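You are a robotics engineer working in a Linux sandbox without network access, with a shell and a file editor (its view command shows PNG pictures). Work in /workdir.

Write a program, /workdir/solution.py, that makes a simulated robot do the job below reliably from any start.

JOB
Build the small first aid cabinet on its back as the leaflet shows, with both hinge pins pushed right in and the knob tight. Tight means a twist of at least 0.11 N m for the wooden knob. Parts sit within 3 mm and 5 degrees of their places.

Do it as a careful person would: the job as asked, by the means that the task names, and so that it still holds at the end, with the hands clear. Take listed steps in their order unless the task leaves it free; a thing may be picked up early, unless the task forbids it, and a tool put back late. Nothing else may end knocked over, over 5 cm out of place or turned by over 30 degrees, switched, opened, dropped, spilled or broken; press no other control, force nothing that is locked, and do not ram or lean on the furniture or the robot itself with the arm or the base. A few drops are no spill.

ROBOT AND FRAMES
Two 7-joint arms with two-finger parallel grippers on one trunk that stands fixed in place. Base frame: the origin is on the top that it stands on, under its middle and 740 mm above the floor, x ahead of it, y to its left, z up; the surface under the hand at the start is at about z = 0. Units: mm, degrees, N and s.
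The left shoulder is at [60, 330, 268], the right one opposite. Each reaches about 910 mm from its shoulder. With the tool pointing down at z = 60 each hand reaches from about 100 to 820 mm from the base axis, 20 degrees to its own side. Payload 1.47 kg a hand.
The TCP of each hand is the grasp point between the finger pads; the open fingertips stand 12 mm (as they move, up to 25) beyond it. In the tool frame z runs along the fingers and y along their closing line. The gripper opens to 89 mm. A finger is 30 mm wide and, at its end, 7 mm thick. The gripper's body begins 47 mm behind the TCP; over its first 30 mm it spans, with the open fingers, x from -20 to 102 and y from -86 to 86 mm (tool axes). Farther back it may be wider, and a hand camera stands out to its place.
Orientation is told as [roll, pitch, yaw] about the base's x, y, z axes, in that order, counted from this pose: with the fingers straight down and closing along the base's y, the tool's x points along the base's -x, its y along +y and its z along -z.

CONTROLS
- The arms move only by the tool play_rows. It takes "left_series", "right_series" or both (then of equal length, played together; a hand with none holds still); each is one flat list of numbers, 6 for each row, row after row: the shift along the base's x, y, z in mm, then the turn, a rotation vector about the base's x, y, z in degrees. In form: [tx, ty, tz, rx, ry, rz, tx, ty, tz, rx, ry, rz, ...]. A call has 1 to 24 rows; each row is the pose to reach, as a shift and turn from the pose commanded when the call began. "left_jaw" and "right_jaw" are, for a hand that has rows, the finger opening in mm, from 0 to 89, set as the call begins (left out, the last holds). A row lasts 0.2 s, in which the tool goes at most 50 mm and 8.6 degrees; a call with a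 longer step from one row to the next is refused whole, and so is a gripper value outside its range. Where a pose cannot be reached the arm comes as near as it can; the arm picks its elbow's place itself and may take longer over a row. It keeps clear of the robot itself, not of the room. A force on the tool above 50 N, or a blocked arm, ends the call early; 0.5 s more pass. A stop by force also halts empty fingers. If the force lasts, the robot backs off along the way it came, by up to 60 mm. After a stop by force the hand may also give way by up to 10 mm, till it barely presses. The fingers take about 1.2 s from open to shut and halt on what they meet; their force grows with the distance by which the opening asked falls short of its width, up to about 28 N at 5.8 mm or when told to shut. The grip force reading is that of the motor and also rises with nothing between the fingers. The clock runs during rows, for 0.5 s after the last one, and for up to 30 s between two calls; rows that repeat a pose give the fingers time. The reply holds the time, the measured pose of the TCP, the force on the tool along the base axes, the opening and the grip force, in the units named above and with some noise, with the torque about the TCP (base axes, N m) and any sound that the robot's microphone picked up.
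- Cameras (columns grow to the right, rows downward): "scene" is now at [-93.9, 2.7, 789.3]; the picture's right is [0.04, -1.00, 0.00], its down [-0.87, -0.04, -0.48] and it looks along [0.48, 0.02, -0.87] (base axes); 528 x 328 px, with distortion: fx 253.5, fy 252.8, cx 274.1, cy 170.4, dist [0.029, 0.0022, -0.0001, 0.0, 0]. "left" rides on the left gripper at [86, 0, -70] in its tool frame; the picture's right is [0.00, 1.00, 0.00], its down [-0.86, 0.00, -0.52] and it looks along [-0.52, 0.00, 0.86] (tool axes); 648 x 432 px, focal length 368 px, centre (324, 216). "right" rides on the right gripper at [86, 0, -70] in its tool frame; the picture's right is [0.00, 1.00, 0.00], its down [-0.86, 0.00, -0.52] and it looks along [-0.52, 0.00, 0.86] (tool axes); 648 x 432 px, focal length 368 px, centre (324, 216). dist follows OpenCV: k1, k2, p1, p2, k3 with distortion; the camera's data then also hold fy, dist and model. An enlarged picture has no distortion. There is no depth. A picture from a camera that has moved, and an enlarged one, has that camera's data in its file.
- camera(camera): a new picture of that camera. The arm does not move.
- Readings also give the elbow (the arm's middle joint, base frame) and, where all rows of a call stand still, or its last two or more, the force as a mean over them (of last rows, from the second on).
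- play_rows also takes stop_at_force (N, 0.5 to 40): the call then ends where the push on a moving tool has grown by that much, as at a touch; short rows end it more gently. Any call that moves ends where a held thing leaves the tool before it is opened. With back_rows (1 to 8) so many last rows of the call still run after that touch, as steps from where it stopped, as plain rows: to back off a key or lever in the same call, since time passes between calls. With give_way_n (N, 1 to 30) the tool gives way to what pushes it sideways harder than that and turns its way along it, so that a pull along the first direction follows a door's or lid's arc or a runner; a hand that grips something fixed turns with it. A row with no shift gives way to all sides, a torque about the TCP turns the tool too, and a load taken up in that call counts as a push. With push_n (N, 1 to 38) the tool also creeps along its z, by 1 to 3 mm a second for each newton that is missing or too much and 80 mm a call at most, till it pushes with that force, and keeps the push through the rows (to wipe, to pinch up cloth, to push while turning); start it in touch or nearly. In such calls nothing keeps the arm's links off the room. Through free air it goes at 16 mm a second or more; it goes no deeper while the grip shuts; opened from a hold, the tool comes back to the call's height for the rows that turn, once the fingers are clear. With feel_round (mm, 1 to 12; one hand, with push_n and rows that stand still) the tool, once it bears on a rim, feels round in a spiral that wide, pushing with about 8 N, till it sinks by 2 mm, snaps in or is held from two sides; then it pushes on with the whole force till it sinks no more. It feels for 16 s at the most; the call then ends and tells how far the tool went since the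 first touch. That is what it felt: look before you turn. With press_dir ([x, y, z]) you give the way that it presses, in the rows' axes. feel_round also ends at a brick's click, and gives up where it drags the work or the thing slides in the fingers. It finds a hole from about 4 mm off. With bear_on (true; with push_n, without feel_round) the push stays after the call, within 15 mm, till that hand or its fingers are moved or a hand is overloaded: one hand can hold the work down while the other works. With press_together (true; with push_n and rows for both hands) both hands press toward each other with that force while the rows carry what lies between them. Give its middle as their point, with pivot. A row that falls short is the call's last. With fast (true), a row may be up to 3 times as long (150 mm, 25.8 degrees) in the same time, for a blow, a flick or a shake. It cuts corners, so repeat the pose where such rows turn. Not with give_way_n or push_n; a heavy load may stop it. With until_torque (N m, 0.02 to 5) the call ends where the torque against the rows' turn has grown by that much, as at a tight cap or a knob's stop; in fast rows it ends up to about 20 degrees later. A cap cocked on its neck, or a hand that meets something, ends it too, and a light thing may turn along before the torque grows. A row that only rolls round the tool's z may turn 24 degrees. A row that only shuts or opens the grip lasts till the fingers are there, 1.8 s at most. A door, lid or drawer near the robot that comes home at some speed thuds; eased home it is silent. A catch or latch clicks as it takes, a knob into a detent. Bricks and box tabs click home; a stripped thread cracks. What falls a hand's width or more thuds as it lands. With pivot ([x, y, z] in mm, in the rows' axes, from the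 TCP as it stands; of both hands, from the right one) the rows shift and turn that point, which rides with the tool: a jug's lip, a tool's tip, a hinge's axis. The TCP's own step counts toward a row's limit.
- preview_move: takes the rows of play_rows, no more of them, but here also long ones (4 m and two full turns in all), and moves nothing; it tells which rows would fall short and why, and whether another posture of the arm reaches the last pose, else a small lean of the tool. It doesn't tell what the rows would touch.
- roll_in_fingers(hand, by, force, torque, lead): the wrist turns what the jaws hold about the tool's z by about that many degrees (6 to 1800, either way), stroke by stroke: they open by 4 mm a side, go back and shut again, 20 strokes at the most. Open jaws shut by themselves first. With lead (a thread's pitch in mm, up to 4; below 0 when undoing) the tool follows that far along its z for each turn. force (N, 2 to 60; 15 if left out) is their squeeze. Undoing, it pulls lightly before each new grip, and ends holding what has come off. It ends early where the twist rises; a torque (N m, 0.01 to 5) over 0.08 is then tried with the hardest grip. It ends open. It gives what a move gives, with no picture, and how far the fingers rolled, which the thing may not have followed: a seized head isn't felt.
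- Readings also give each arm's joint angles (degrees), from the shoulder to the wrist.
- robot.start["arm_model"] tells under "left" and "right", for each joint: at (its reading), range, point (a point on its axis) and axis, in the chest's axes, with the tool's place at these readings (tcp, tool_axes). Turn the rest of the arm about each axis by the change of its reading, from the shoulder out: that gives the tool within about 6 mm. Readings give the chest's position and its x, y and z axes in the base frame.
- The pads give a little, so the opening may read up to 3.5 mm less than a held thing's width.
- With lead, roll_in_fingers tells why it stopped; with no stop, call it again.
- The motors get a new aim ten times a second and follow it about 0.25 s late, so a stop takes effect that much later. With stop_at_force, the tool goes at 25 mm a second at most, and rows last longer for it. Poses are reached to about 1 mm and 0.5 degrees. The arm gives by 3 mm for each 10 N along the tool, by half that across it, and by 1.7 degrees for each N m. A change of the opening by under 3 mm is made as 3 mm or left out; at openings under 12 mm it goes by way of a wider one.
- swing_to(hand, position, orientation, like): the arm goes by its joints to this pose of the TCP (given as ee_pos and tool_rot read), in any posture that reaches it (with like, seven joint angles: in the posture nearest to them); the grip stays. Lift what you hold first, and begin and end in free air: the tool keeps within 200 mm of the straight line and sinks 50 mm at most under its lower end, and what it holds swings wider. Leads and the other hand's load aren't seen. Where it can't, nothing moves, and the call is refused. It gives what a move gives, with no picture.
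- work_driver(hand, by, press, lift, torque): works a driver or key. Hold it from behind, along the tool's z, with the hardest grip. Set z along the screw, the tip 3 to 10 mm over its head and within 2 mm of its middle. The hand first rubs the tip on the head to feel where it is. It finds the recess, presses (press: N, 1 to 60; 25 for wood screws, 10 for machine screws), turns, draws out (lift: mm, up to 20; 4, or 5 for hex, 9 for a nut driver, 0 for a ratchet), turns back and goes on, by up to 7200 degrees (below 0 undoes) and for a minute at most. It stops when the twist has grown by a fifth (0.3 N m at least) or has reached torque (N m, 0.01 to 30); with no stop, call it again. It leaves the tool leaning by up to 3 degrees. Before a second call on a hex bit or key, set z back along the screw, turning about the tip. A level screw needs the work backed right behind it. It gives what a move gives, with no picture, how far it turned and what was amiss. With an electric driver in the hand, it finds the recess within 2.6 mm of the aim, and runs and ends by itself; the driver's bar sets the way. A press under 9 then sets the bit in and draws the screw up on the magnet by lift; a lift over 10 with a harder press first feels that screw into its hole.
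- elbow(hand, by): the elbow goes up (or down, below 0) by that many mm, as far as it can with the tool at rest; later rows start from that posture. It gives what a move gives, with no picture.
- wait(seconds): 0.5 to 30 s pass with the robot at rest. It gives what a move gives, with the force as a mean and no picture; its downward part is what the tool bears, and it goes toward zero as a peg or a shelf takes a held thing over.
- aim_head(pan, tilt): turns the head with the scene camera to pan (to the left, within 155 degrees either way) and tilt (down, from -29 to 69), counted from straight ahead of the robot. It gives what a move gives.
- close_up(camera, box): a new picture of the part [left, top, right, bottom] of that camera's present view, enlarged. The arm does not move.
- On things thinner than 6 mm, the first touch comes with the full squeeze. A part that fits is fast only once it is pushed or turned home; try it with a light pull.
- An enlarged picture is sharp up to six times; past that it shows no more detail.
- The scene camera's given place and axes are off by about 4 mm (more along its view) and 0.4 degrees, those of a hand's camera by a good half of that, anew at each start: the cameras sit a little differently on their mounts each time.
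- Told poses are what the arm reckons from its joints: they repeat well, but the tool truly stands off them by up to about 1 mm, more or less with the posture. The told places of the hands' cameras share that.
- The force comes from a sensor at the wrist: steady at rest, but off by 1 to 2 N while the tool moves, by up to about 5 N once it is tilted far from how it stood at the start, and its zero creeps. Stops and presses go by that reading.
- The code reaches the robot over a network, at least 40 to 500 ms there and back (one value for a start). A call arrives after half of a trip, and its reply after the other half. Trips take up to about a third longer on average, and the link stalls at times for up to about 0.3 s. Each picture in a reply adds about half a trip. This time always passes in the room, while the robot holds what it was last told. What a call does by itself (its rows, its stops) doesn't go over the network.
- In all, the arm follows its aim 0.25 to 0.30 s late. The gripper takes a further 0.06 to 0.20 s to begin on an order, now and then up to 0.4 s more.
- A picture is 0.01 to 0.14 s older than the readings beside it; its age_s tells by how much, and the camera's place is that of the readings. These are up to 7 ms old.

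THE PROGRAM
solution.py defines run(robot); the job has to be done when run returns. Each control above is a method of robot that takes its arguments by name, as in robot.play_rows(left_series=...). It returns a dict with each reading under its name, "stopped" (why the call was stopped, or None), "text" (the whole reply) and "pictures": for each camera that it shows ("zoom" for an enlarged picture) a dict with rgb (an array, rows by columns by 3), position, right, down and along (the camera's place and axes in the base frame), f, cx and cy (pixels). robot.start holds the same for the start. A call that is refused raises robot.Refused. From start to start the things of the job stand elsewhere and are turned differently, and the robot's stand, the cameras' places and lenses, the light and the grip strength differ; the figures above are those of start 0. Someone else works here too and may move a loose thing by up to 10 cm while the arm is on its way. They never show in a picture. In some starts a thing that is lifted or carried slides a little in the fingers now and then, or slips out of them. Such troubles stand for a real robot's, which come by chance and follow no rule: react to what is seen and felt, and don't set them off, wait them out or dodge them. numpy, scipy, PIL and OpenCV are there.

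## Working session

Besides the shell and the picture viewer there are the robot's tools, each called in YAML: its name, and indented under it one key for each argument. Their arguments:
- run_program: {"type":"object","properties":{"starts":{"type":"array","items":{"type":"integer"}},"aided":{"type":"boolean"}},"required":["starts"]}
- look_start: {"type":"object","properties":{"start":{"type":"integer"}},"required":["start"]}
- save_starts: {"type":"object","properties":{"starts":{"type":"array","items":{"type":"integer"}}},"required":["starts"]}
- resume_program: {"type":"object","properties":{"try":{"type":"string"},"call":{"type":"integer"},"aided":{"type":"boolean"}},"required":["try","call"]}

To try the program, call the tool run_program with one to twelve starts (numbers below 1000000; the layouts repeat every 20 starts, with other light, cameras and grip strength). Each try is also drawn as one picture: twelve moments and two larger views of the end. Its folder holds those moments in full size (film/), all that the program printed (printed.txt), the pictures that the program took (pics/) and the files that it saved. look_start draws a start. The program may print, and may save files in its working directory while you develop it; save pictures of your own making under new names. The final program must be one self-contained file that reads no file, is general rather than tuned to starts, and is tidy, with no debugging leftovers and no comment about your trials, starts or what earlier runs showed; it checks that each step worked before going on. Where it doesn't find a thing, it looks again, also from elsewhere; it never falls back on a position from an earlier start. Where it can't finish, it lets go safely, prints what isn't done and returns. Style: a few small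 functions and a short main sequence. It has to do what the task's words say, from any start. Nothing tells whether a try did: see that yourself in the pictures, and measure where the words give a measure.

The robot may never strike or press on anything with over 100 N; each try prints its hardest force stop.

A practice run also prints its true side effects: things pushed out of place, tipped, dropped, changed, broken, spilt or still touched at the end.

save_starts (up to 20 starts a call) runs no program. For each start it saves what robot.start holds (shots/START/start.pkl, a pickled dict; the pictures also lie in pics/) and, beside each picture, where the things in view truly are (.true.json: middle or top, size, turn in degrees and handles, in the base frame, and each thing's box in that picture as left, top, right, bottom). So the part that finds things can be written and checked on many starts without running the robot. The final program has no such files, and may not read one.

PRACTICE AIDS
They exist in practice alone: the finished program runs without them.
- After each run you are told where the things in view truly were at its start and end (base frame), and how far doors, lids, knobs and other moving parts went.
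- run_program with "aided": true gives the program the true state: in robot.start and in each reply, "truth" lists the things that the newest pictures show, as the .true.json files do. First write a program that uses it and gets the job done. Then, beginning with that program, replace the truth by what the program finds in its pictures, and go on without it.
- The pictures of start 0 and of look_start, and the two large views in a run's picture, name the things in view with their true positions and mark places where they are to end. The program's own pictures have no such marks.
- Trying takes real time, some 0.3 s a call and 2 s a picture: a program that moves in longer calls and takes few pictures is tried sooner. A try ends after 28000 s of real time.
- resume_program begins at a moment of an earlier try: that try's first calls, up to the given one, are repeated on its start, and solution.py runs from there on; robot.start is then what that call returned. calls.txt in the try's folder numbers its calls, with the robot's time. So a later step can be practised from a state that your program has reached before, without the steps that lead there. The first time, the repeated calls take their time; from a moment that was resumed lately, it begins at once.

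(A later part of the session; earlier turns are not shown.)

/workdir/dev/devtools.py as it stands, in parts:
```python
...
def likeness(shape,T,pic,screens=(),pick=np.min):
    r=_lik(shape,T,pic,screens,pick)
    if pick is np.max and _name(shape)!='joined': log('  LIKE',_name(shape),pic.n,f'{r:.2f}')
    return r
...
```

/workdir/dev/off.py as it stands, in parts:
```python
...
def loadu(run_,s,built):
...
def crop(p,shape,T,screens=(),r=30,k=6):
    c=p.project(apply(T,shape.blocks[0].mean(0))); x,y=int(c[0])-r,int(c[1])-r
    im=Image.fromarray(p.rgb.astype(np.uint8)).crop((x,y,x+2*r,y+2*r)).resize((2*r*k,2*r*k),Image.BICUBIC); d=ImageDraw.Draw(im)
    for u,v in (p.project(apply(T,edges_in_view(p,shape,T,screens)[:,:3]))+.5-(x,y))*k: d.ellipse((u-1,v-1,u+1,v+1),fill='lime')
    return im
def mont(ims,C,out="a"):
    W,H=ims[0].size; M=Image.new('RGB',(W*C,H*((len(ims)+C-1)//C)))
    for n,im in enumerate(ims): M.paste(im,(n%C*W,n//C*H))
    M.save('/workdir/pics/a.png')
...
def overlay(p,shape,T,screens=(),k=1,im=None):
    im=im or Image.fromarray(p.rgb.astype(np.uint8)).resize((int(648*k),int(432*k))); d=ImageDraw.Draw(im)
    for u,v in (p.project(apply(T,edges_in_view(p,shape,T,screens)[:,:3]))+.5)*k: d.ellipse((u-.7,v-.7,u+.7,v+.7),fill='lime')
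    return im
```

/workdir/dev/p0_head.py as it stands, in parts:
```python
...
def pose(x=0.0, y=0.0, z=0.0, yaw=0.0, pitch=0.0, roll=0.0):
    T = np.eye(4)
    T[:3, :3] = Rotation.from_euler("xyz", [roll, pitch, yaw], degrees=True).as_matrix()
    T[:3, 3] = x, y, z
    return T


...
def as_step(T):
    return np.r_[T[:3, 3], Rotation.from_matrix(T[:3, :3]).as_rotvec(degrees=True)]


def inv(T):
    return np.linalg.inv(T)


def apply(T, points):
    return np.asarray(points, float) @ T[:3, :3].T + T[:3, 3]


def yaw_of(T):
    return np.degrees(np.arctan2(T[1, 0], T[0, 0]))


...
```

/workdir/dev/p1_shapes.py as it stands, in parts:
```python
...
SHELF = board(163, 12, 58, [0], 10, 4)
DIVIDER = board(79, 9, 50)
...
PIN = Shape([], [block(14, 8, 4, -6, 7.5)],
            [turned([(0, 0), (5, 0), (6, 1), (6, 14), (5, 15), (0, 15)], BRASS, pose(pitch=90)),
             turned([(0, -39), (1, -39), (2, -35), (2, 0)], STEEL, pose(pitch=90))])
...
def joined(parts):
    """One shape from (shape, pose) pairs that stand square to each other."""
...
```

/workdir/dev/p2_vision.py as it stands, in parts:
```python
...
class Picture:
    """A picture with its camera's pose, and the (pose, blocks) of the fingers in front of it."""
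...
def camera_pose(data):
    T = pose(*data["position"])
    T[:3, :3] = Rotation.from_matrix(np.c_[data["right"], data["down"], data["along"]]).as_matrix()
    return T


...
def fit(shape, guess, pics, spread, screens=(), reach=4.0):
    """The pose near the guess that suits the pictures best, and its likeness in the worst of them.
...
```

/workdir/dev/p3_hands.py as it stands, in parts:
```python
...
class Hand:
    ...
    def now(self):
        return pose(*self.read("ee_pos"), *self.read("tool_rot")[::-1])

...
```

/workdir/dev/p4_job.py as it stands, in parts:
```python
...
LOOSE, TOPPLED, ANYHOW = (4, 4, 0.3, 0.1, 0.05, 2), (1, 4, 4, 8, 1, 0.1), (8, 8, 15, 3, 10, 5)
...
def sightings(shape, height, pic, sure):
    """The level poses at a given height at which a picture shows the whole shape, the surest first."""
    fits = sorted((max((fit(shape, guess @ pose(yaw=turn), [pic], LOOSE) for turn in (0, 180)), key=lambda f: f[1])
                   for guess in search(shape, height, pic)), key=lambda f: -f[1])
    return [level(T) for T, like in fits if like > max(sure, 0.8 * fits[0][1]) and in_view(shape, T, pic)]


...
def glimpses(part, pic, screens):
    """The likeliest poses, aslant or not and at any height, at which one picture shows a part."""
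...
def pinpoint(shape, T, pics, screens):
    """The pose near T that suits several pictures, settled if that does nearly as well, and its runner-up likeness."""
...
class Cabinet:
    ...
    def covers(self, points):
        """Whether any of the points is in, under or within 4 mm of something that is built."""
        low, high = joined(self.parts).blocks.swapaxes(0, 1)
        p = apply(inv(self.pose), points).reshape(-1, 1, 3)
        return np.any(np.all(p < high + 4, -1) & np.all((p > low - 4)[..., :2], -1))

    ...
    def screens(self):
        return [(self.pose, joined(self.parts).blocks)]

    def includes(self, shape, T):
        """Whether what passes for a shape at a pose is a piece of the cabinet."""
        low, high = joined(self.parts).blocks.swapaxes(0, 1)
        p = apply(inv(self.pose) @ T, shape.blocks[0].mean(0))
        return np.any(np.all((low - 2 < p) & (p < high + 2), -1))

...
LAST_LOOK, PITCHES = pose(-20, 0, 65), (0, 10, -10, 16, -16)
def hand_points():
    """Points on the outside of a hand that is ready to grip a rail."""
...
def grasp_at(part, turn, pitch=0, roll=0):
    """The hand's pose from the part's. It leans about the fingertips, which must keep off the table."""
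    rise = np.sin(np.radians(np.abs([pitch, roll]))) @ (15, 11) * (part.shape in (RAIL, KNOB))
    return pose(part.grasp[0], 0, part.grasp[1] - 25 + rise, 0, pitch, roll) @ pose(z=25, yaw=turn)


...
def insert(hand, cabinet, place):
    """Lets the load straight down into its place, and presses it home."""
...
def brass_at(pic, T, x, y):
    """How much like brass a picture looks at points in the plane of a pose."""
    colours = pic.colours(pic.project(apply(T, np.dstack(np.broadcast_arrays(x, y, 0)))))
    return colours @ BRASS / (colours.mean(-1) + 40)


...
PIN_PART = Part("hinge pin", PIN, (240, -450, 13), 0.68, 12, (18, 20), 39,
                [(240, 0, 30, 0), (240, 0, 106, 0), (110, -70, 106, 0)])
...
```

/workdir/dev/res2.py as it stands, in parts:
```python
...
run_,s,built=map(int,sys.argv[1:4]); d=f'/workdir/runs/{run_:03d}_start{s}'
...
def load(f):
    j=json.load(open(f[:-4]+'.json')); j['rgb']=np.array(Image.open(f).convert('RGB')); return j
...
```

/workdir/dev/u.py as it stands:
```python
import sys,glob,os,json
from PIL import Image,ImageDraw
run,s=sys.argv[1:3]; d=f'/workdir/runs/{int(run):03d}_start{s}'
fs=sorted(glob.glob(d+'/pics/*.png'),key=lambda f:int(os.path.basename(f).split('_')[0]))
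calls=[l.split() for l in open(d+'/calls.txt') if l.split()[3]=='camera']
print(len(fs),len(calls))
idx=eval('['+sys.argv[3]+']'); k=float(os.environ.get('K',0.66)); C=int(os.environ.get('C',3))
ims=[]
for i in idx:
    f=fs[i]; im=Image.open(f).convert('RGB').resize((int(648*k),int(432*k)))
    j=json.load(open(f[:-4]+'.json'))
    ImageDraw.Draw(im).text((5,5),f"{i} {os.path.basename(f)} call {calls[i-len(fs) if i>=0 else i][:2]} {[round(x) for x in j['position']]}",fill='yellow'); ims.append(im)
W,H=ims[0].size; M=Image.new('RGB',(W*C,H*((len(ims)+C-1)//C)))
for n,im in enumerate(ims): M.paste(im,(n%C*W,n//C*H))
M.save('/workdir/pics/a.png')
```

View /workdir/pics/a.png

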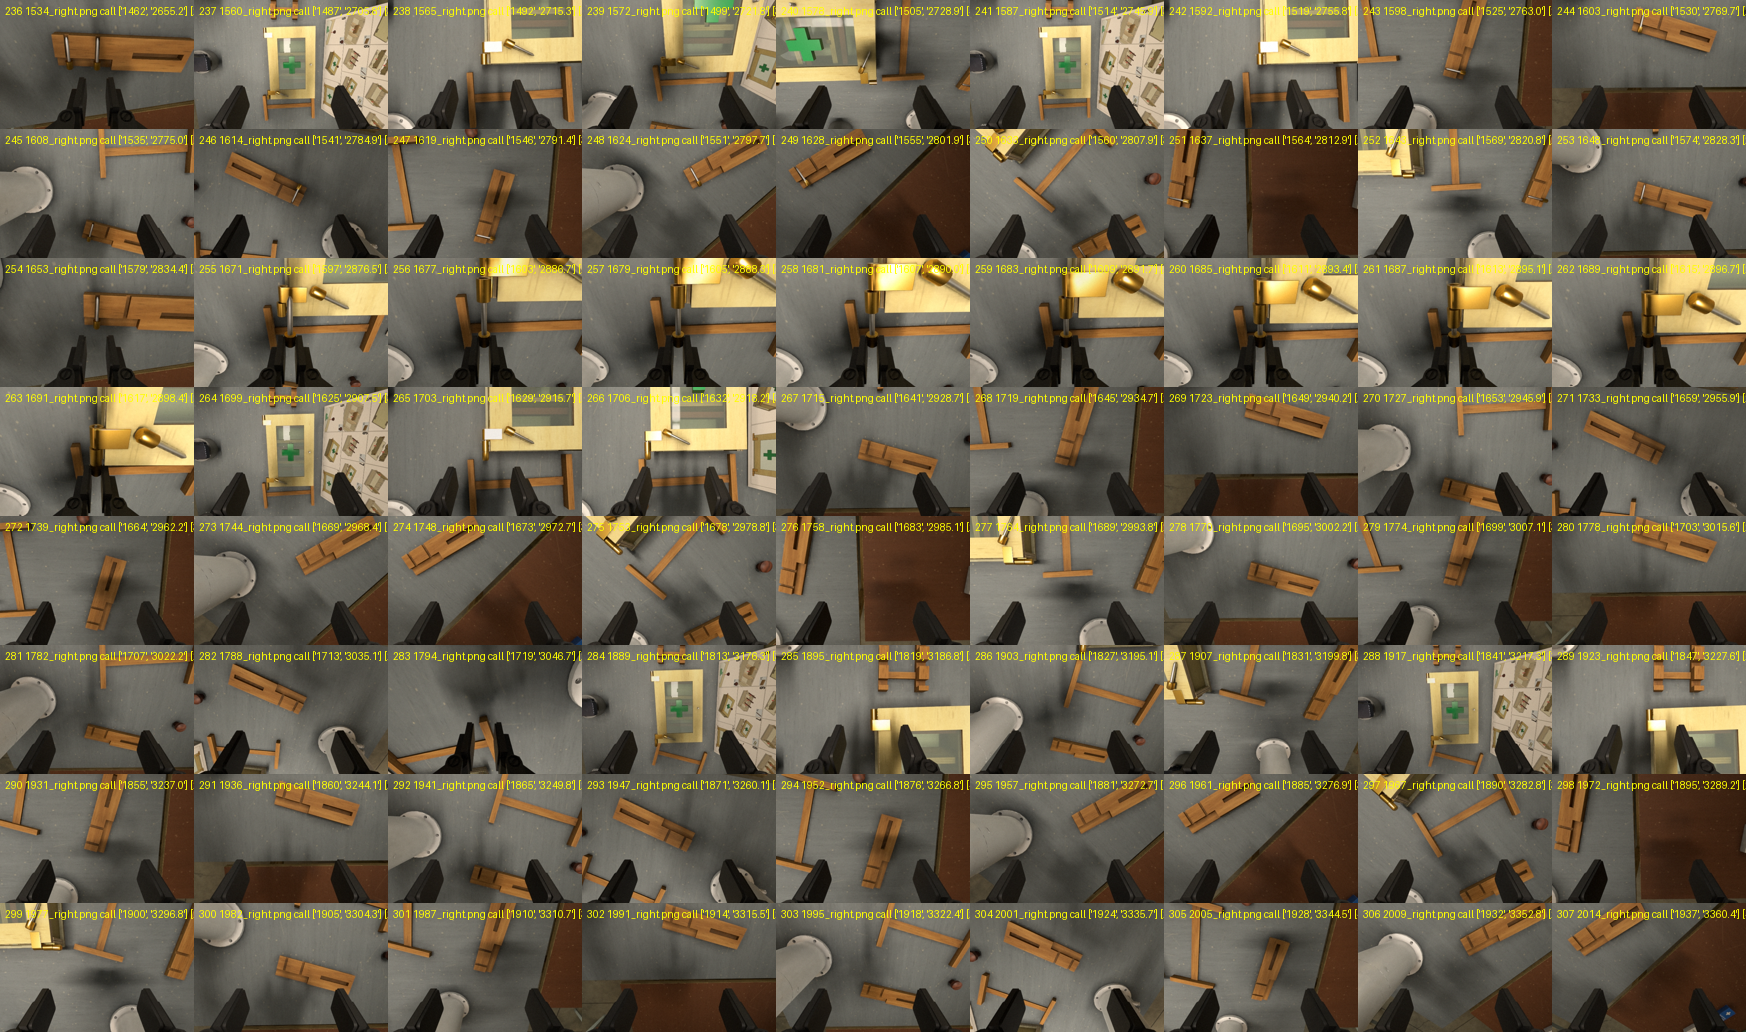

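```bash
sed -n 600,702p /workdir/solution.py; sed -n 238,350p /workdir/solution.py; grep -n "PITCHES\|LAST_LOOK" /workdir/solution.py | head -3
```

```text
FLOORS = 0, 12, 18, 78, 90
LOOKOUTS = [(0, 0, 90), (0, 0, 180), (0, -110, 90), (0, 110, 90), (0, 0, 260), (110, 0, 180), (-80, 0, 135),
            (80, -160, 135), (80, 160, 135), (0, -220, 180), (0, 220, 180)]


def lookouts(hand, point, away, skip=0, tilt=10):
    """Yields pictures of the surroundings of a point, from one side after the other."""
    hand.grip(89)
    for x, y, yaw in np.roll(LOOKOUTS, -skip, axis=0):
        view = hand.viewpoint(np.add(point, (x, y, 0)), away, yaw, tilt)
        with suppress(Blocked):
            if hand.reaches(89, view):
                hand.travel(view)
                yield hand.look()


def in_view(shape, T, pic):
    return pic.shows(apply(T, shape.seen_from(np.array([0, 0, 400.0]))[:, :3])).mean() > 0.8


def sightings(shape, height, pic, sure):
    """The level poses at a given height at which a picture shows the whole shape, the surest first."""
    fits = sorted((max((fit(shape, guess @ pose(yaw=turn), [pic], LOOSE) for turn in (0, 180)), key=lambda f: f[1])
                   for guess in search(shape, height, pic)), key=lambda f: -f[1])
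    return [level(T) for T, like in fits if like > max(sure, 0.8 * fits[0][1]) and in_view(shape, T, pic)]


def mistaken(part, T, pics):
    """Whether what passes for an end board is as low as a shelf in the stand."""
    return part.shape is END_BOARD and abs(fit(END_BOARD, T, pics, (4, 4, 10, 0.1, 0.05, 2))[0][2, 3] - 71) < 3.5


def find(hand, cabinet, part, count, skip):
    """The pose of a waiting part, if one is seen; of several the outermost, but of shelves the foremost."""
    found = []
    for pic in lookouts(hand, part.area, min(280 + np.ptp(part.shape.blocks[..., 0]), 420), skip):
        found += [T for T in sightings(part.shape, part.area[2], pic, part.sure)
                  if not cabinet.covers(T[:3, 3] * (1, 1, 0)) and not mistaken(part, T, [pic])
                  and all(distance(T, other[:3, 3]) > 10 for other in found)]
        if len(found) >= count:
            break
    return (min if part.shape is SHELF else max)(found[:count], key=cabinet.clearance, default=None)


def glimpses(part, pic, screens):
    """The likeliest poses, aslant or not and at any height, at which one picture shows a part."""
    lies = [np.eye(4), pose(yaw=180)]
    if part.shape is KNOB:
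        lies[1:] = [pose(z=12) @ UPENDED, *(pose(0, 0, -14, yaw, 80) @ pose(z=10) for yaw in range(0, 360, 30))]
    fits = [fit(part.shape, guess @ lie, [pic], ANYHOW, screens, 6) for floor in (0, 20, 45, 70, 90)
            for guess in search(part.shape, floor - part.shape.blocks[:, 0, 2].min(), pic, count=4) for lie in lies]
    return [T for T, like in sorted(fits, key=lambda f: -f[1])[:20]
            if like > 0.7 * part.sure and in_view(part.shape, T, pic)]


def settled(T):
    """The nearest pose in which a part can rest: level, or like a toppled knob."""
    heading, tilt = np.degrees([np.arctan2(T[1, 2], T[0, 2]), np.arccos(np.clip(T[2, 2], -1, 1))])
    return level(T) if tilt < 35 else pose(*T[:3, 3], heading, min((69, 90, 180), key=lambda rest: abs(rest - tilt)))


def toppled(T):
    return T[2, 2] < 0.7


def pinpoint(shape, T, pics, screens):
    """The pose near T that suits several pictures, settled if that does nearly as well, and its runner-up likeness."""
    def second(U):
        return sorted(likeness(shape, U, pic, screens) for pic in pics)[-2]

    T, _ = fit(shape, T, pics, ANYHOW, screens, 10)
    rest = settled(T)
    spread = (4, 4, 4, 8, 0.05, 0.05) if toppled(rest) else (4, 4, 4, 0.05, 0.05, 2)
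    rest = settled(fit(shape, rest, pics, spread, screens)[0])
    heights = np.subtract(FLOORS, shape.blocks[:, 0, 2].min())
    for height in heights:
        if abs(rest[2, 3] - height) < 2.5 and not toppled(rest):
            rest[2, 3] = height
    T, like = max((T, second(T) * (shape not in (PIN, KNOB))), (rest, second(rest) + 0.08), key=lambda f: f[1])
    return T if toppled(T) else pose(z=max(heights[0] - T[2, 3], 0)) @ T, like


def either_way_up(part, T, pics):
    """From above a knob has much the same outline upside down, but then the bore in its foot shows."""
    if part.shape is KNOB and not toppled(T) and max(fit(BORE, T, [pic], LOOSE, reach=3)[1] for pic in pics) > 0.8:
        return T @ UPENDED
    return T


def hunt(hand, cabinet, part, spot, skip):
    """The pose of a part that has strayed and may lie anyhow on anything near a spot, if two pictures agree on one."""
    screens, pics = cabinet.screens(), []
    for pic in lookouts(hand, (*spot[:2], 60), min(260 + np.ptp(part.shape.blocks[..., 0]), 420), skip, tilt=25):
        pics.append(pic)
        fits = [pinpoint(part.shape, T, pics, screens) for T in (glimpses(part, pic, screens) if pics[1:] else ())]
        sure = part.sure * np.interp(len(pics), (2, 4), (1.05, 0.85))
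        fits = [(T, like) for T, like in fits if like > sure and distance(T, spot) < 300
                and not cabinet.includes(part.shape, T) and not mistaken(part, T, pics)]
        if fits:
            return either_way_up(part, max(fits, key=lambda f: f[1] - distance(f[0], spot) / 1000)[0], pics)
    return None


    return T


def edges_in_view(pic, shape, T, screens):
    rows = shape.seen_from(apply(inv(T), pic.camera[:3, 3]))
    return rows[pic.shows(apply(T, rows[:, :3]), [(T, shape.blocks), *screens])]


def likeness(shape, T, pic, screens=(), pick=np.min):
    """The share of the lengthwise or of the crosswise edges, as picked, that show where the pose has them."""
    rows = edges_in_view(pic, shape, T, screens)
    if not len(rows):
        return 0.0
    across = rows[:, None, :3] + np.array([-2.1, -1.4, -0.7, 0.7, 1.4, 2.1])[:, None] * rows[:, None, 6:9]
    colours = pic.colours(pic.project(apply(T, across)))
    values = np.einsum("nsc,nc->ns", colours, rows[:, 9:])
    step = (values[:, :3].mean(1) - values[:, 3:].mean(1)) / (colours[:, :3].mean((1, 2)) + 40)
    facing = rows[:, 6:8] ** 2
    return pick(np.clip(step / 0.15, 0, 1) @ facing / (facing.sum(0) + 0.5))


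def match_edges(pic, shape, T, reach, screens):
    """For the shape's edge points in view: the point, the outward normal in the picture,
    the pixels by which the edge truly lies farther out, and its contrast."""
    rows = edges_in_view(pic, shape, T, screens)
    if not len(rows):
        return np.zeros((0, 3)), np.zeros((0, 2)), np.zeros(0), np.zeros(0)
    points = apply(T, rows[:, :3])
    uv = pic.project(points)
    along, out = (pic.project(apply(T, rows[:, :3] + rows[:, k:k + 3])) - uv for k in (3, 6))
    normal = unit(along)[:, ::-1] * (1, -1)
    normal *= np.where(np.sum(normal * out, 1) < 0, -1, 1)[:, None]
    width = np.clip(reach * pic.f / np.linalg.norm(points - pic.camera[:3, 3], axis=1), 2, 30)
    steps = np.arange(-width.max() - 4, width.max() + 4, 0.5)
    lines = uv[:, None] + steps[:, None] * normal[:, None]
    colours = sum(pic.colours(lines + k * along[:, None]) for k in (-0.8, -0.4, 0, 0.4, 0.8)) / 5
    drop, light_drop = (-cv2.GaussianBlur(np.gradient(np.einsum("nsc,nc->ns", c, rows[:, 9:]), axis=1), (0, 1), 1.2)
                        for c in (7 * colours, colours ** 2.4))
    peak = (drop[:, 1:-1] >= drop[:, :-2]) & (drop[:, 1:-1] > drop[:, 2:]) & (abs(steps[1:-1]) < width[:, None] + 0.5)
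    merit = np.where(peak, drop[:, 1:-1], 0) * np.exp(-0.5 * (steps[1:-1] / width[:, None]) ** 2)
    i, k = np.arange(len(rows)), merit.argmax(1) + 1
    contrast = np.where(merit.max(1) > 0, drop[i, k], 0)
    # A blurred edge is centred where the light, not the pixel value, falls fastest.
    k = np.clip(k, 3, len(steps) - 4)
    k += np.argmax([light_drop[i, k + j] for j in range(-2, 3)], axis=0) - 2
    before, top, after = (light_drop[i, k + j] for j in (-1, 0, 1))
    offset = steps[k] + 0.25 * np.clip((after - before) / np.maximum(2 * top - before - after, 1e-6), -1, 1)
    return points, normal, offset, contrast


def edge_slopes(pic, points, normal, frame):
    """How each edge point moves along its normal when the frame that carries it is nudged."""
    p = apply(inv(pic.camera), points)
    grad = np.c_[normal, -np.sum(normal * p[:, :2], 1) / p[:, 2]] * pic.f / p[:, 2:]
    grad = grad @ pic.camera[:3, :3].T @ frame[:3, :3]
    return np.c_[grad, np.radians(np.cross(apply(inv(frame), points), grad))]


def edge_weights(offset, contrast, slack):
    return np.clip((contrast - 5) / 25, 0, 1) / (1 + (offset / slack) ** 2) ** 2


def fit(shape, guess, pics, spread, screens=(), reach=4.0):
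    """The pose near the guess that suits the pictures best, and its likeness in the worst of them.
    spread is how far the guess may be off along and about its own axes."""
    T, bleed = guess, 0.0
    prior = np.diag(1 / np.r_[spread, 0.1] ** 2)
    for now in np.geomspace(reach, 0.5, 9):
        H, g = prior.copy(), -prior @ np.r_[as_step(inv(guess) @ T), bleed]
        for pic in pics:
            points, normal, offset, contrast = match_edges(pic, shape, T, now, screens)
            scale = pic.f / np.linalg.norm(points - pic.camera[:3, 3], axis=1)
            J = np.c_[edge_slopes(pic, points, normal, T), np.ones(len(points))]
            w = edge_weights(offset - bleed, contrast, np.maximum(0.8 * now * scale, 0.8))
            H += J.T @ (J * w[:, None])
            g += J.T @ (w * (offset - bleed))
        step = np.linalg.solve(H, g)
        T, bleed = T @ nudge(step[:6]), bleed + step[6]
    return T, min(likeness(shape, T, pic, screens) for pic in pics)


def search(shape, height, pic, count=8, cell=2.0, span=300):
    """Level poses at a given height where a picture shows outlines like the shape's."""
    eye, along = pic.camera[:3, 3], pic.camera[:3, 2]
    middle = eye + along * (height - eye[2]) / along[2]
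    steps = np.arange(-span, span, cell)
    grid = middle + np.stack([*np.meshgrid(steps, steps), np.zeros((len(steps),) * 2)], -1)
    colours = pic.colours(pic.project(grid))
    shown = pic.shows(grid.reshape(-1, 3)).reshape(grid.shape[:2])
    rows = shape.seen_from(np.array([0, 0, 400.0]))
    rows = rows[abs(rows[:, 2]) < 5]
    facing = unit(rows[:, 6:8]) ** 2
    weights = facing @ facing.sum(0) ** -0.7
    answers = {}
    for tint in set(map(tuple, rows[:, 9:])):
        slope = np.stack([cv2.Scharr(colours @ np.float32(tint), -1, *d) / 16 for d in ((1, 0), (0, 1))], -1)
        size = np.linalg.norm(slope, axis=-1)
        for k in range(24):
            answer = np.clip(-unit(slope) @ pose(yaw=15 * k)[:2, 0], 0, 1) ** 6 * size / (size + 20) * shown
            answers[tint, k] = np.pad(cv2.blur(answer.astype(np.float32), (2, 2)), 100)
    best, best_yaw = np.zeros((2, *shown.shape), np.float32)
    for yaw in np.arange(0, 360, np.clip(np.degrees(1.5 * cell / abs(rows[:, 0]).max()), 1.5, 15)):
        total = np.zeros_like(best)
        for row, weight in zip(carried(pose(yaw=yaw), rows), weights):
            j, i = np.round(row[:2] / cell).astype(int) + 100
            answer = answers[tuple(row[9:]), round(np.degrees(np.arctan2(row[7], row[6])) / 15) % 24]
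            cv2.scaleAdd(answer[i:i + len(steps), j:j + len(steps)], weight, total, total)
        best_yaw[total > best] = yaw
        best = np.maximum(best, total)
    peaks = np.argwhere(best == cv2.dilate(best, np.ones((13, 13))))
    return [pose(*grid[i, j], best_yaw[i, j]) for i, j in sorted(peaks, key=lambda p: -best[p[0], p[1]])[:count]]


769:LAST_LOOK, PITCHES = pose(-20, 0, 65), (0, 10, -10, 16, -16)
804:    hand.travel(T @ grasp @ LAST_LOOK)
860:    return (not cabinet.covers(apply(path[0], hand_points())) and hand.room([path[0] @ LAST_LOOK], opening) > ROOM
```

```bash
cd /workdir/dev; K=0.9 C=3 python3 u.py 100 365 "238,239,240,281,282,283"; sed -n '1500,1514p;1719,1735p' ../runs/100_start365/calls.txt | awk '{printf "%s %s %s; ",$1,$2,$4}'
```

```text
398 395
1500 2722.0 preview_move; 1501 2723.2 elbow; 1502 2726.4 play_rows; 1503 2727.6 elbow; 1504 2728.8 play_rows; 1505 2728.9 camera; 1506 2736.0 play_rows; 1507 2737.8 elbow; 1508 2739.1 play_rows; 1509 2739.9 play_rows; 1510 2740.0 preview_move; 1511 2743.5 play_rows; 1512 2744.6 elbow; 1513 2745.8 play_rows; 1514 2745.9 camera; 1719 3046.7 camera; 1720 3048.1 play_rows; 1721 3051.7 play_rows; 1722 3053.0 play_rows; 1723 3053.9 elbow; 1724 3056.2 play_rows; 1725 3057.2 elbow; 1726 3061.4 play_rows; 1727 3062.5 play_rows; 1728 3063.9 play_rows; 1729 3065.0 play_rows; 1730 3066.1 play_rows; 1731 3067.2 play_rows; 1732 3068.2 play_rows; 1733 3069.3 play_rows; 1734 3070.3 play_rows; 1735 3071.4 play_rows; 
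```

View /workdir/pics/a.png

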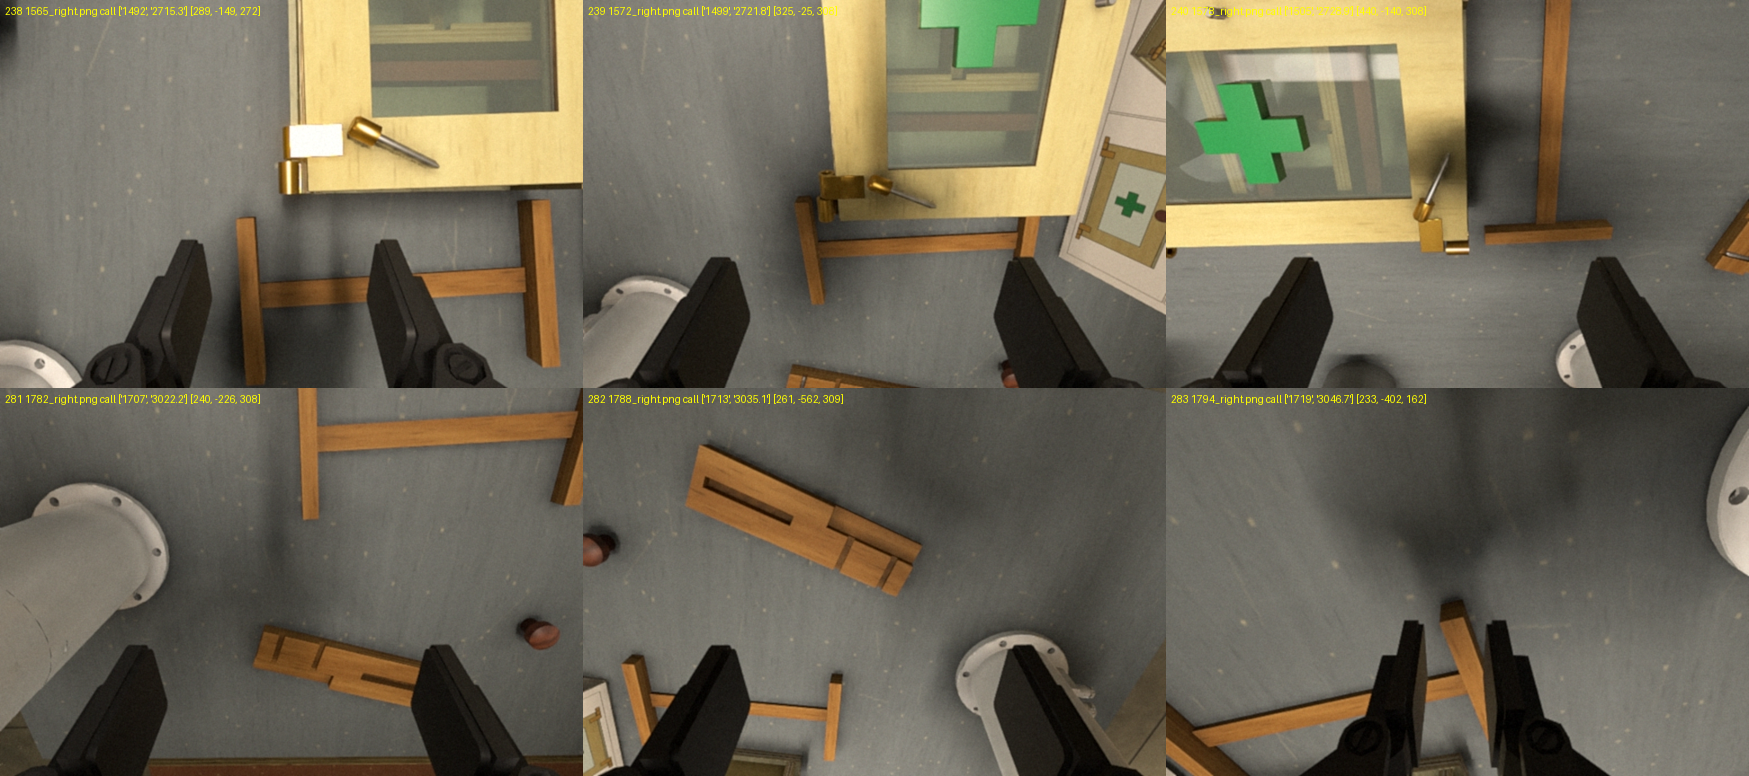

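```bash
cd /workdir/dev; cat > /tmp/g.py <<'E'
import sys; sys.path.insert(0,'/workdir/dev')
from off import *
P,c=loadu(100,365,11); c.pose=pose(383,6,12,-91.6); print(len(c.parts))
pics=[P(239),P(240)]; scr=c.screens()
fits=[pinpoint(PIN,T,pics,scr) for T in glimpses(PIN_PART,pics[1],scr)]
T,like=max(fits,key=lambda f:f[1]); print(T[:3,3],yaw_of(T),like)
for rise in (0,1,2,3):
    print(rise,[c.covers(apply(T@pose(z=rise)@grasp_at(PIN_PART,t,p),hand_points())) for t in (0,180) for p in PITCHES])
pics=[P(i) for i in range(278,283)]
fits=[pinpoint(PIN,T,pics,scr) for T in glimpses(PIN_PART,pics[-1],scr)]
T,like=max(fits,key=lambda f:f[1]); print('false',T[:3,3],yaw_of(T),like,[round(likeness(PIN,T,p,scr),2) for p in pics])
p=P(283,11); U,like=fit(PIN,T,[p],LOOSE,scr); print(like,likeness(PIN,U,p,scr,np.max))
print('head',brass_at(p,U,np.arange(2,14,2),0),'shank',brass_at(p,U,np.arange(-34,-4,5),0))
for q in pics: print('  head',brass_at(q,T,np.arange(2,14,2),0),'shank',brass_at(q,T,np.arange(-34,-4,5),0))
mont([crop(p,PIN,U,scr,r=80,k=3)]+[crop(q,PIN,T,scr,r=60,k=4) for q in pics],3)
E
python3 /tmp/g.py
```

```text
12
[ 249.56 -169.27   14.28] -64.29657603300731 0.3871629538695351
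0 [np.True_, np.True_, np.True_, np.True_, np.True_, np.False_, np.False_, np.True_, np.False_, np.True_]
1 [np.True_, np.True_, np.True_, np.False_, np.True_, np.False_, np.False_, np.True_, np.False_, np.True_]
2 [np.True_, np.True_, np.True_, np.False_, np.True_, np.False_, np.False_, np.True_, np.False_, np.True_]
3 [np.True_, np.True_, np.True_, np.False_, np.True_, np.False_, np.False_, np.True_, np.False_, np.True_]
false [ 261.43 -282.47    6.  ] -102.26361285304654 0.6170635270402 [0.0, np.float64(0.47), 0.0, np.float64(0.51), np.float64(0.46)]
0.5165852682039717 0.7209080081462912
head [[0.13 0.28 0.19 0.21 0.18 0.18]] shank [[-0.25 -0.03  0.14  0.16  0.14  0.14]]
  head [[-0.26 -0.27 -0.26 -0.26 -0.27 -0.27]] shank [[-0.29 -0.31 -0.28 -0.28 -0.28 -0.31]]
  head [[0.15 0.13 0.19 0.17 0.29 0.21]] shank [[-0.26 -0.25 -0.19  0.03  0.14  0.23]]
  head [[-0.28 -0.29 -0.3  -0.3  -0.29 -0.27]] shank [[-0.3  -0.28 -0.28 -0.27 -0.28 -0.28]]
  head [[0.16 0.17 0.18 0.21 0.17 0.18]] shank [[-0.28 -0.3  -0.21 -0.03  0.09  0.18]]
  head [[0.14 0.13 0.27 0.31 0.22 0.22]] shank [[-0.23 -0.23 -0.17 -0.02  0.11  0.17]]
```

View /workdir/pics/a.png

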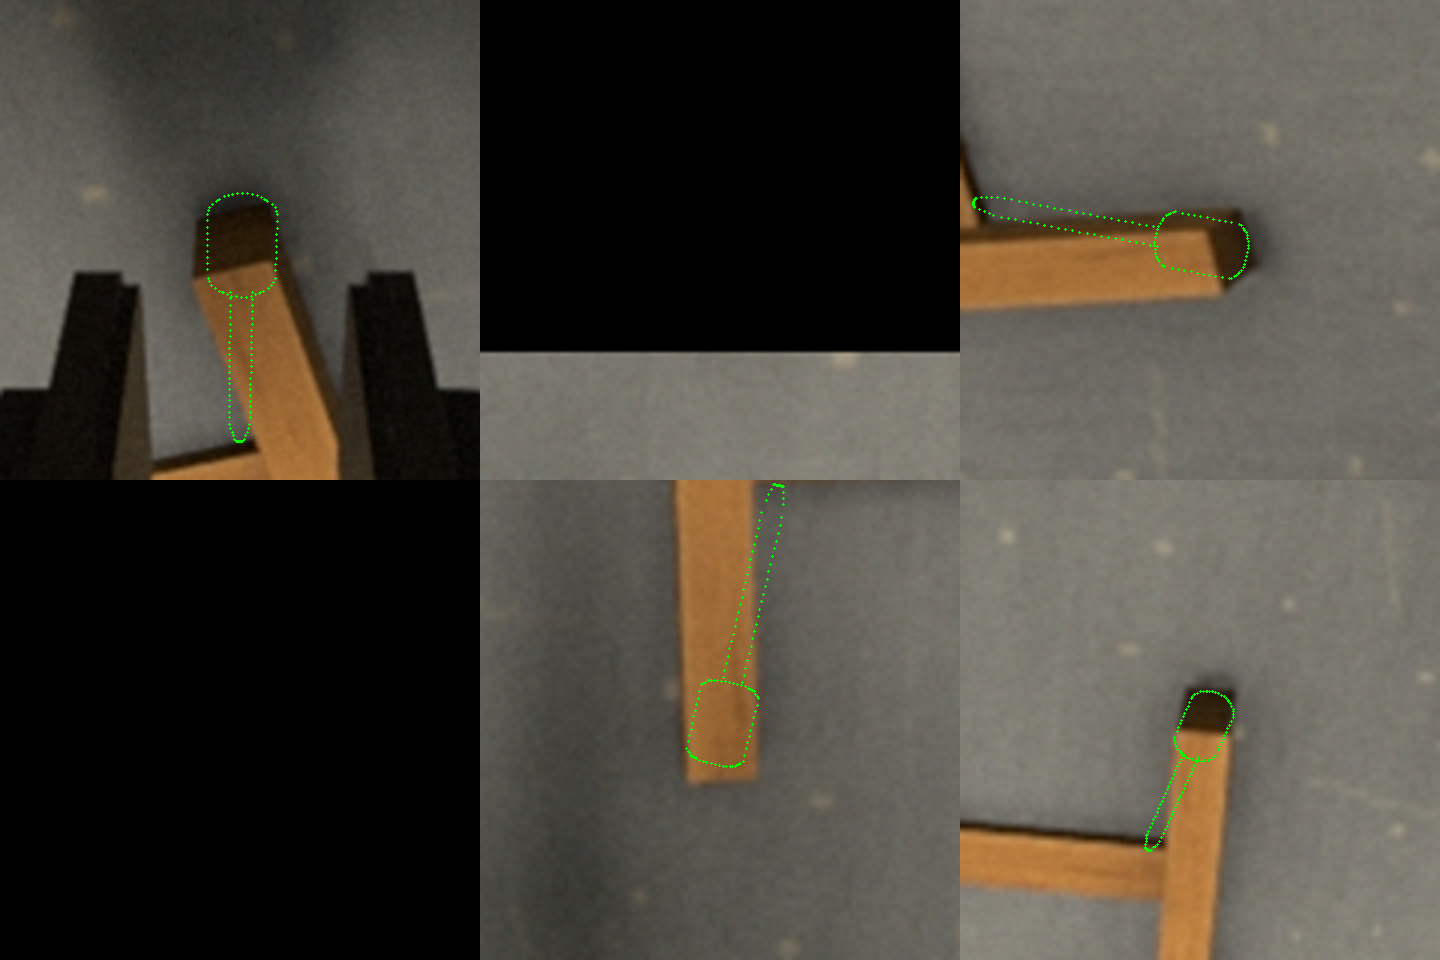

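```bash
cd /workdir/dev; cat > /tmp/g.py <<'E'
import sys; sys.path.insert(0,'/workdir/dev')
from off import *
P,c=loadu(100,365,11); print(c.pose[:3,3],yaw_of(c.pose))
T,l=fit(joined(c.parts),c.pose,[P(237)],LOOSE); c.pose=pose(*T[:2,3],12,yaw_of(T)); print(c.pose[:3,3],yaw_of(c.pose),l)
pics=[P(239),P(240)]; scr=c.screens()
fits=sorted([pinpoint(PIN,T,pics,scr) for T in glimpses(PIN_PART,pics[1],scr)],key=lambda f:-f[1])
for T,like in fits[:6]: print(T[:3,3],yaw_of(T),like,c.includes(PIN,T),apply(inv(c.pose),T[:3,3]))
T=fits[0][0]
for rise in (0,1,2,3):
    print(rise,[int(c.covers(apply(T@pose(z=rise)@grasp_at(PIN_PART,t,p),hand_points()))) for t in (0,180) for p in PITCHES])
mont([crop(q,PIN,T,scr,r=60,k=4) for q in pics+[P(238,30)]],3)
E
python3 /tmp/g.py
```

```text
[383.7   -6.92  12.  ] -89.5993816779236
[384.33  -6.52  12.  ] -88.77050918018597 0.5612573329381029
[ 336.1  -118.93   96.  ] 157.60013003019668 0.773780670551693 False [111.35 -50.63  84.  ]
[ 294.82 -125.93   89.34] 80.87799363221447 0.3526849722247456 True [117.47 -92.05  77.34]
[ 312.37 -159.55  106.62] -73.97452235245612 0.3281500474091324 False [151.45 -75.23  94.62]
[ 331.98 -156.88  138.31] -72.98894886914225 0.2210616186653816 False [149.21 -55.56 126.31]
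[381.71  49.47  50.37] 102.14431560358099 0.08 False [-56.04  -1.42  38.37]
0 [1, 1, 1, 1, 1, 1, 1, 1, 1, 1]
1 [0, 1, 1, 1, 1, 0, 1, 1, 1, 1]
2 [0, 1, 0, 1, 1, 0, 1, 0, 1, 1]
3 [0, 1, 0, 1, 1, 0, 1, 0, 1, 1]
```

View /workdir/pics/a.png

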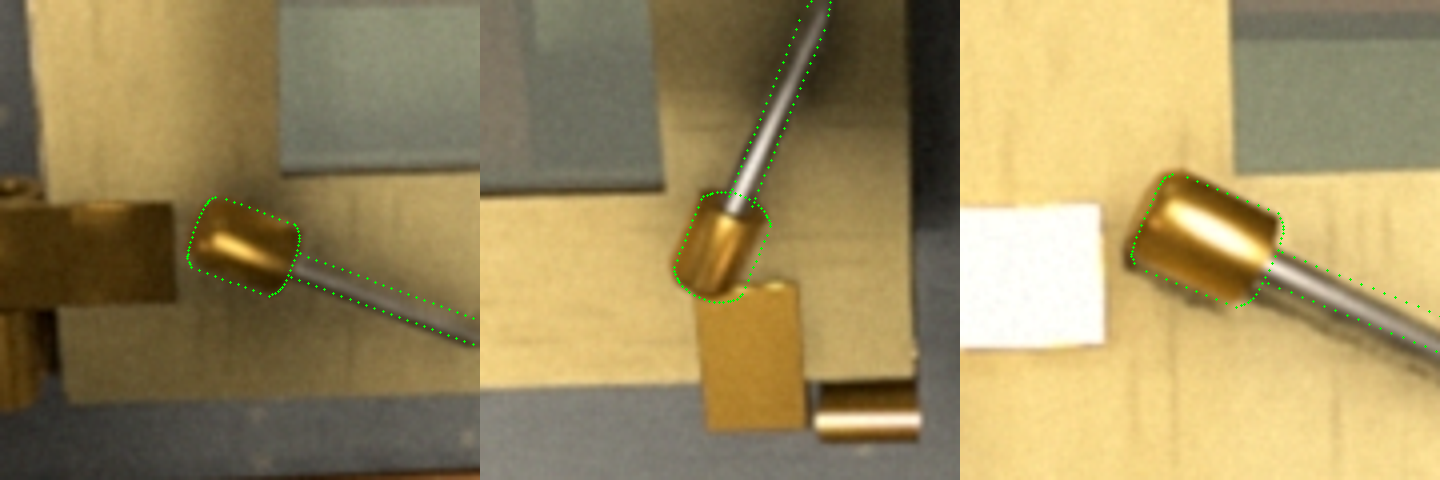

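```bash
cd /workdir/dev; cat > /tmp/h.py <<'E'
import sys; sys.path.insert(0,'/workdir/dev')
from off import *
from multiprocessing import Pool
def root(p,T): 
    y,x=np.mgrid[-1.5:2:0.5,-13:-6]
    return np.median(brass_at(p,T,x,y).min(0))
def one(d):
    fs=sorted(glob.glob(d+'/pics/*right.png'),key=lambda f:int(os.path.basename(f).split('_')[0])); out=[]
    for f in fs:
        j=json.load(open(f[:-4]+'.json')); a=np.array(j['along']); pos=np.array(j['position'])
        aim=pos+a*(13-pos[2])/a[2]
        if np.hypot(aim[0]-240,aim[1]+450)<8 and len(out)<2:
            j['rgb']=np.array(Image.open(f).convert('RGB')); p=Picture(j,camera_pose(j))
            out+=[(round(float(root(p,T)),2),round(float(np.median(brass_at(p,T,np.arange(3,13),np.arange(-3,4)[:,None]))),2)) for T in sightings(PIN,13,p,0.68)]
    return d[-12:],out
ds=sorted(glob.glob('/workdir/runs/09[45]_start*')+glob.glob('/workdir/runs/100_start*')+glob.glob('/workdir/runs/084_start*'))
with Pool(8) as pool: R=pool.map(one,ds)
v=np.array([x for _,o in R for x in o]); print(len(v),'root',np.percentile(v[:,0],[0,5,50,95,100]),'head',np.percentile(v[:,1],[0,5,50,95,100]))
def hunted(run,s,n,idx):
    P,c=loadu(run,s,n); pics=[P(i) for i in idx]; scr=c.screens()
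    T,like=max([pinpoint(PIN,T,pics,scr) for T in glimpses(PIN_PART,pics[-1],scr)],key=lambda f:f[1])
    print(s,T[:3,3],round(like,2),[round(root(p,T),2) for p in pics],[round(float(np.median(brass_at(p,T,np.arange(3,13),np.arange(-3,4)[:,None]))),2) for p in pics])
hunted(100,365,11,[239,240]); hunted(100,365,11,range(278,283)); hunted(94,347,11,[121,122]); hunted(95,353,11,[140,141]); hunted(95,350,11,range(149,153))
E
time python3 /tmp/h.py
```

```text
94 root [-0.43 -0.42 -0.37 -0.32 -0.29] head [0.31 0.34 0.4  0.45 0.49]
365 [ 336.1  -118.93   96.  ] 0.77 [np.float64(-0.19), np.float64(-0.36)] [0.44, 0.39]
365 [ 261.43 -282.47    6.  ] 0.62 [np.float64(-0.31), np.float64(0.1), np.float64(-0.29), np.float64(0.07), np.float64(0.05)] [-0.27, 0.18, -0.28, 0.18, 0.21]
347 [ 385.21 -233.25    8.85] 0.87 [np.float64(-0.34), np.float64(-0.31)] [0.37, 0.38]
353 [ 389.18 -350.88    6.  ] 0.72 [np.float64(-0.37), np.float64(-0.3)] [0.38, 0.33]
350 [ 224.96 -397.26   13.88] 0.89 [np.float64(-0.4), np.float64(0.01), np.float64(-0.28), np.float64(-0.33)] [0.41, -0.25, 0.41, 0.31]
real	1m19.948s
user	1m43.570s
sys	0m2.046s
```

```bash
cd /workdir/dev; cat > /tmp/d.py <<'E'
import sys; sys.path.insert(0,'/workdir/dev')
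from off import *
P,c=loadu(100,365,6); print(c.pose[:3,3],yaw_of(c.pose))
ims=[]
for i in (118,120,143,145,159,161,185,188):
    p=P(i,4.5); now=p.screens[0][0]
    T,l=fit(joined(c.parts),c.pose,[p],(3,3,0.2,0.05,0.05,1),[(now@pose(0,0,10),DIVIDER.blocks)])
    sh=[fit(SHELF,T@pl,[p],(2,2,0.2,0.05,0.05,0.5),[(now@pose(0,0,10),DIVIDER.blocks)],reach=2)[0] for s,pl in c.parts[5:7]]
    print(i,T[:3,3],round(yaw_of(T),2),round(l,2),'hand',as_step(inv(T)@now),'shelves',[apply(inv(T),s[:3,3]).round(1) for s in sh])
    ims.append(overlay(p,joined(c.parts),T,k=2).crop((348,100,948,700)).resize((450,450)))
mont(ims,4)
E
python3 /tmp/d.py
```

```text
[383.7   -6.92  12.  ] -89.5993816779236
118 [383.84  -6.72  12.39] -89.44 0.91 hand [-21.16   0.68 128.7    0.1    0.27  -0.38] shelves [array([-42. ,   0.5,  57.9]), array([42.8, -0.4, 58. ])]
120 [383.74  -6.48  12.14] -89.42 0.91 hand [  2.42   0.59 117.65  -0.17  -0.05  -0.2 ] shelves [array([-42. ,   0.2,  57.8]), array([42.9, -0.3, 57.9])]
143 [383.92  -6.31  12.25] -89.44 0.91 hand [-19.26  -0.14 126.28  -0.12  -0.22  -0.36] shelves [array([-42. ,   0.4,  57.8]), array([42.7, -0.4, 58. ])]
145 [383.69  -6.27  12.22] -89.43 0.92 hand [-21.31   0.56 126.81  -0.08  -0.21  -0.23] shelves [array([-42. ,   0.3,  57.8]), array([42.8, -0.4, 58. ])]
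159 [383.77  -6.34  12.08] -89.45 0.93 hand [-19.16  -1.52 125.6   -0.18  -0.31  -0.25] shelves [array([-42. ,   0.3,  57.8]), array([43. , -0.4, 58. ])]
161 [383.75  -6.51  12.1 ] -89.42 0.95 hand [  0.52   3.7  117.48  -0.18  -0.32  -0.26] shelves [array([-42. ,   0.3,  57.8]), array([42.7, -0.3, 58. ])]
185 [383.8   -6.61  12.25] -89.44 0.9 hand [-18.98  -1.97 164.43   0.03  -0.07   0.12] shelves [array([-42.1,   0.2,  57.9]), array([42.9, -0.3, 58. ])]
188 [384.04  -6.52  12.37] -89.44 0.89 hand [-20.85  -0.22 163.66   0.1   -0.1    0.05] shelves [array([-42.1,   0.2,  57.9]), array([43. , -0.5, 58. ])]
```

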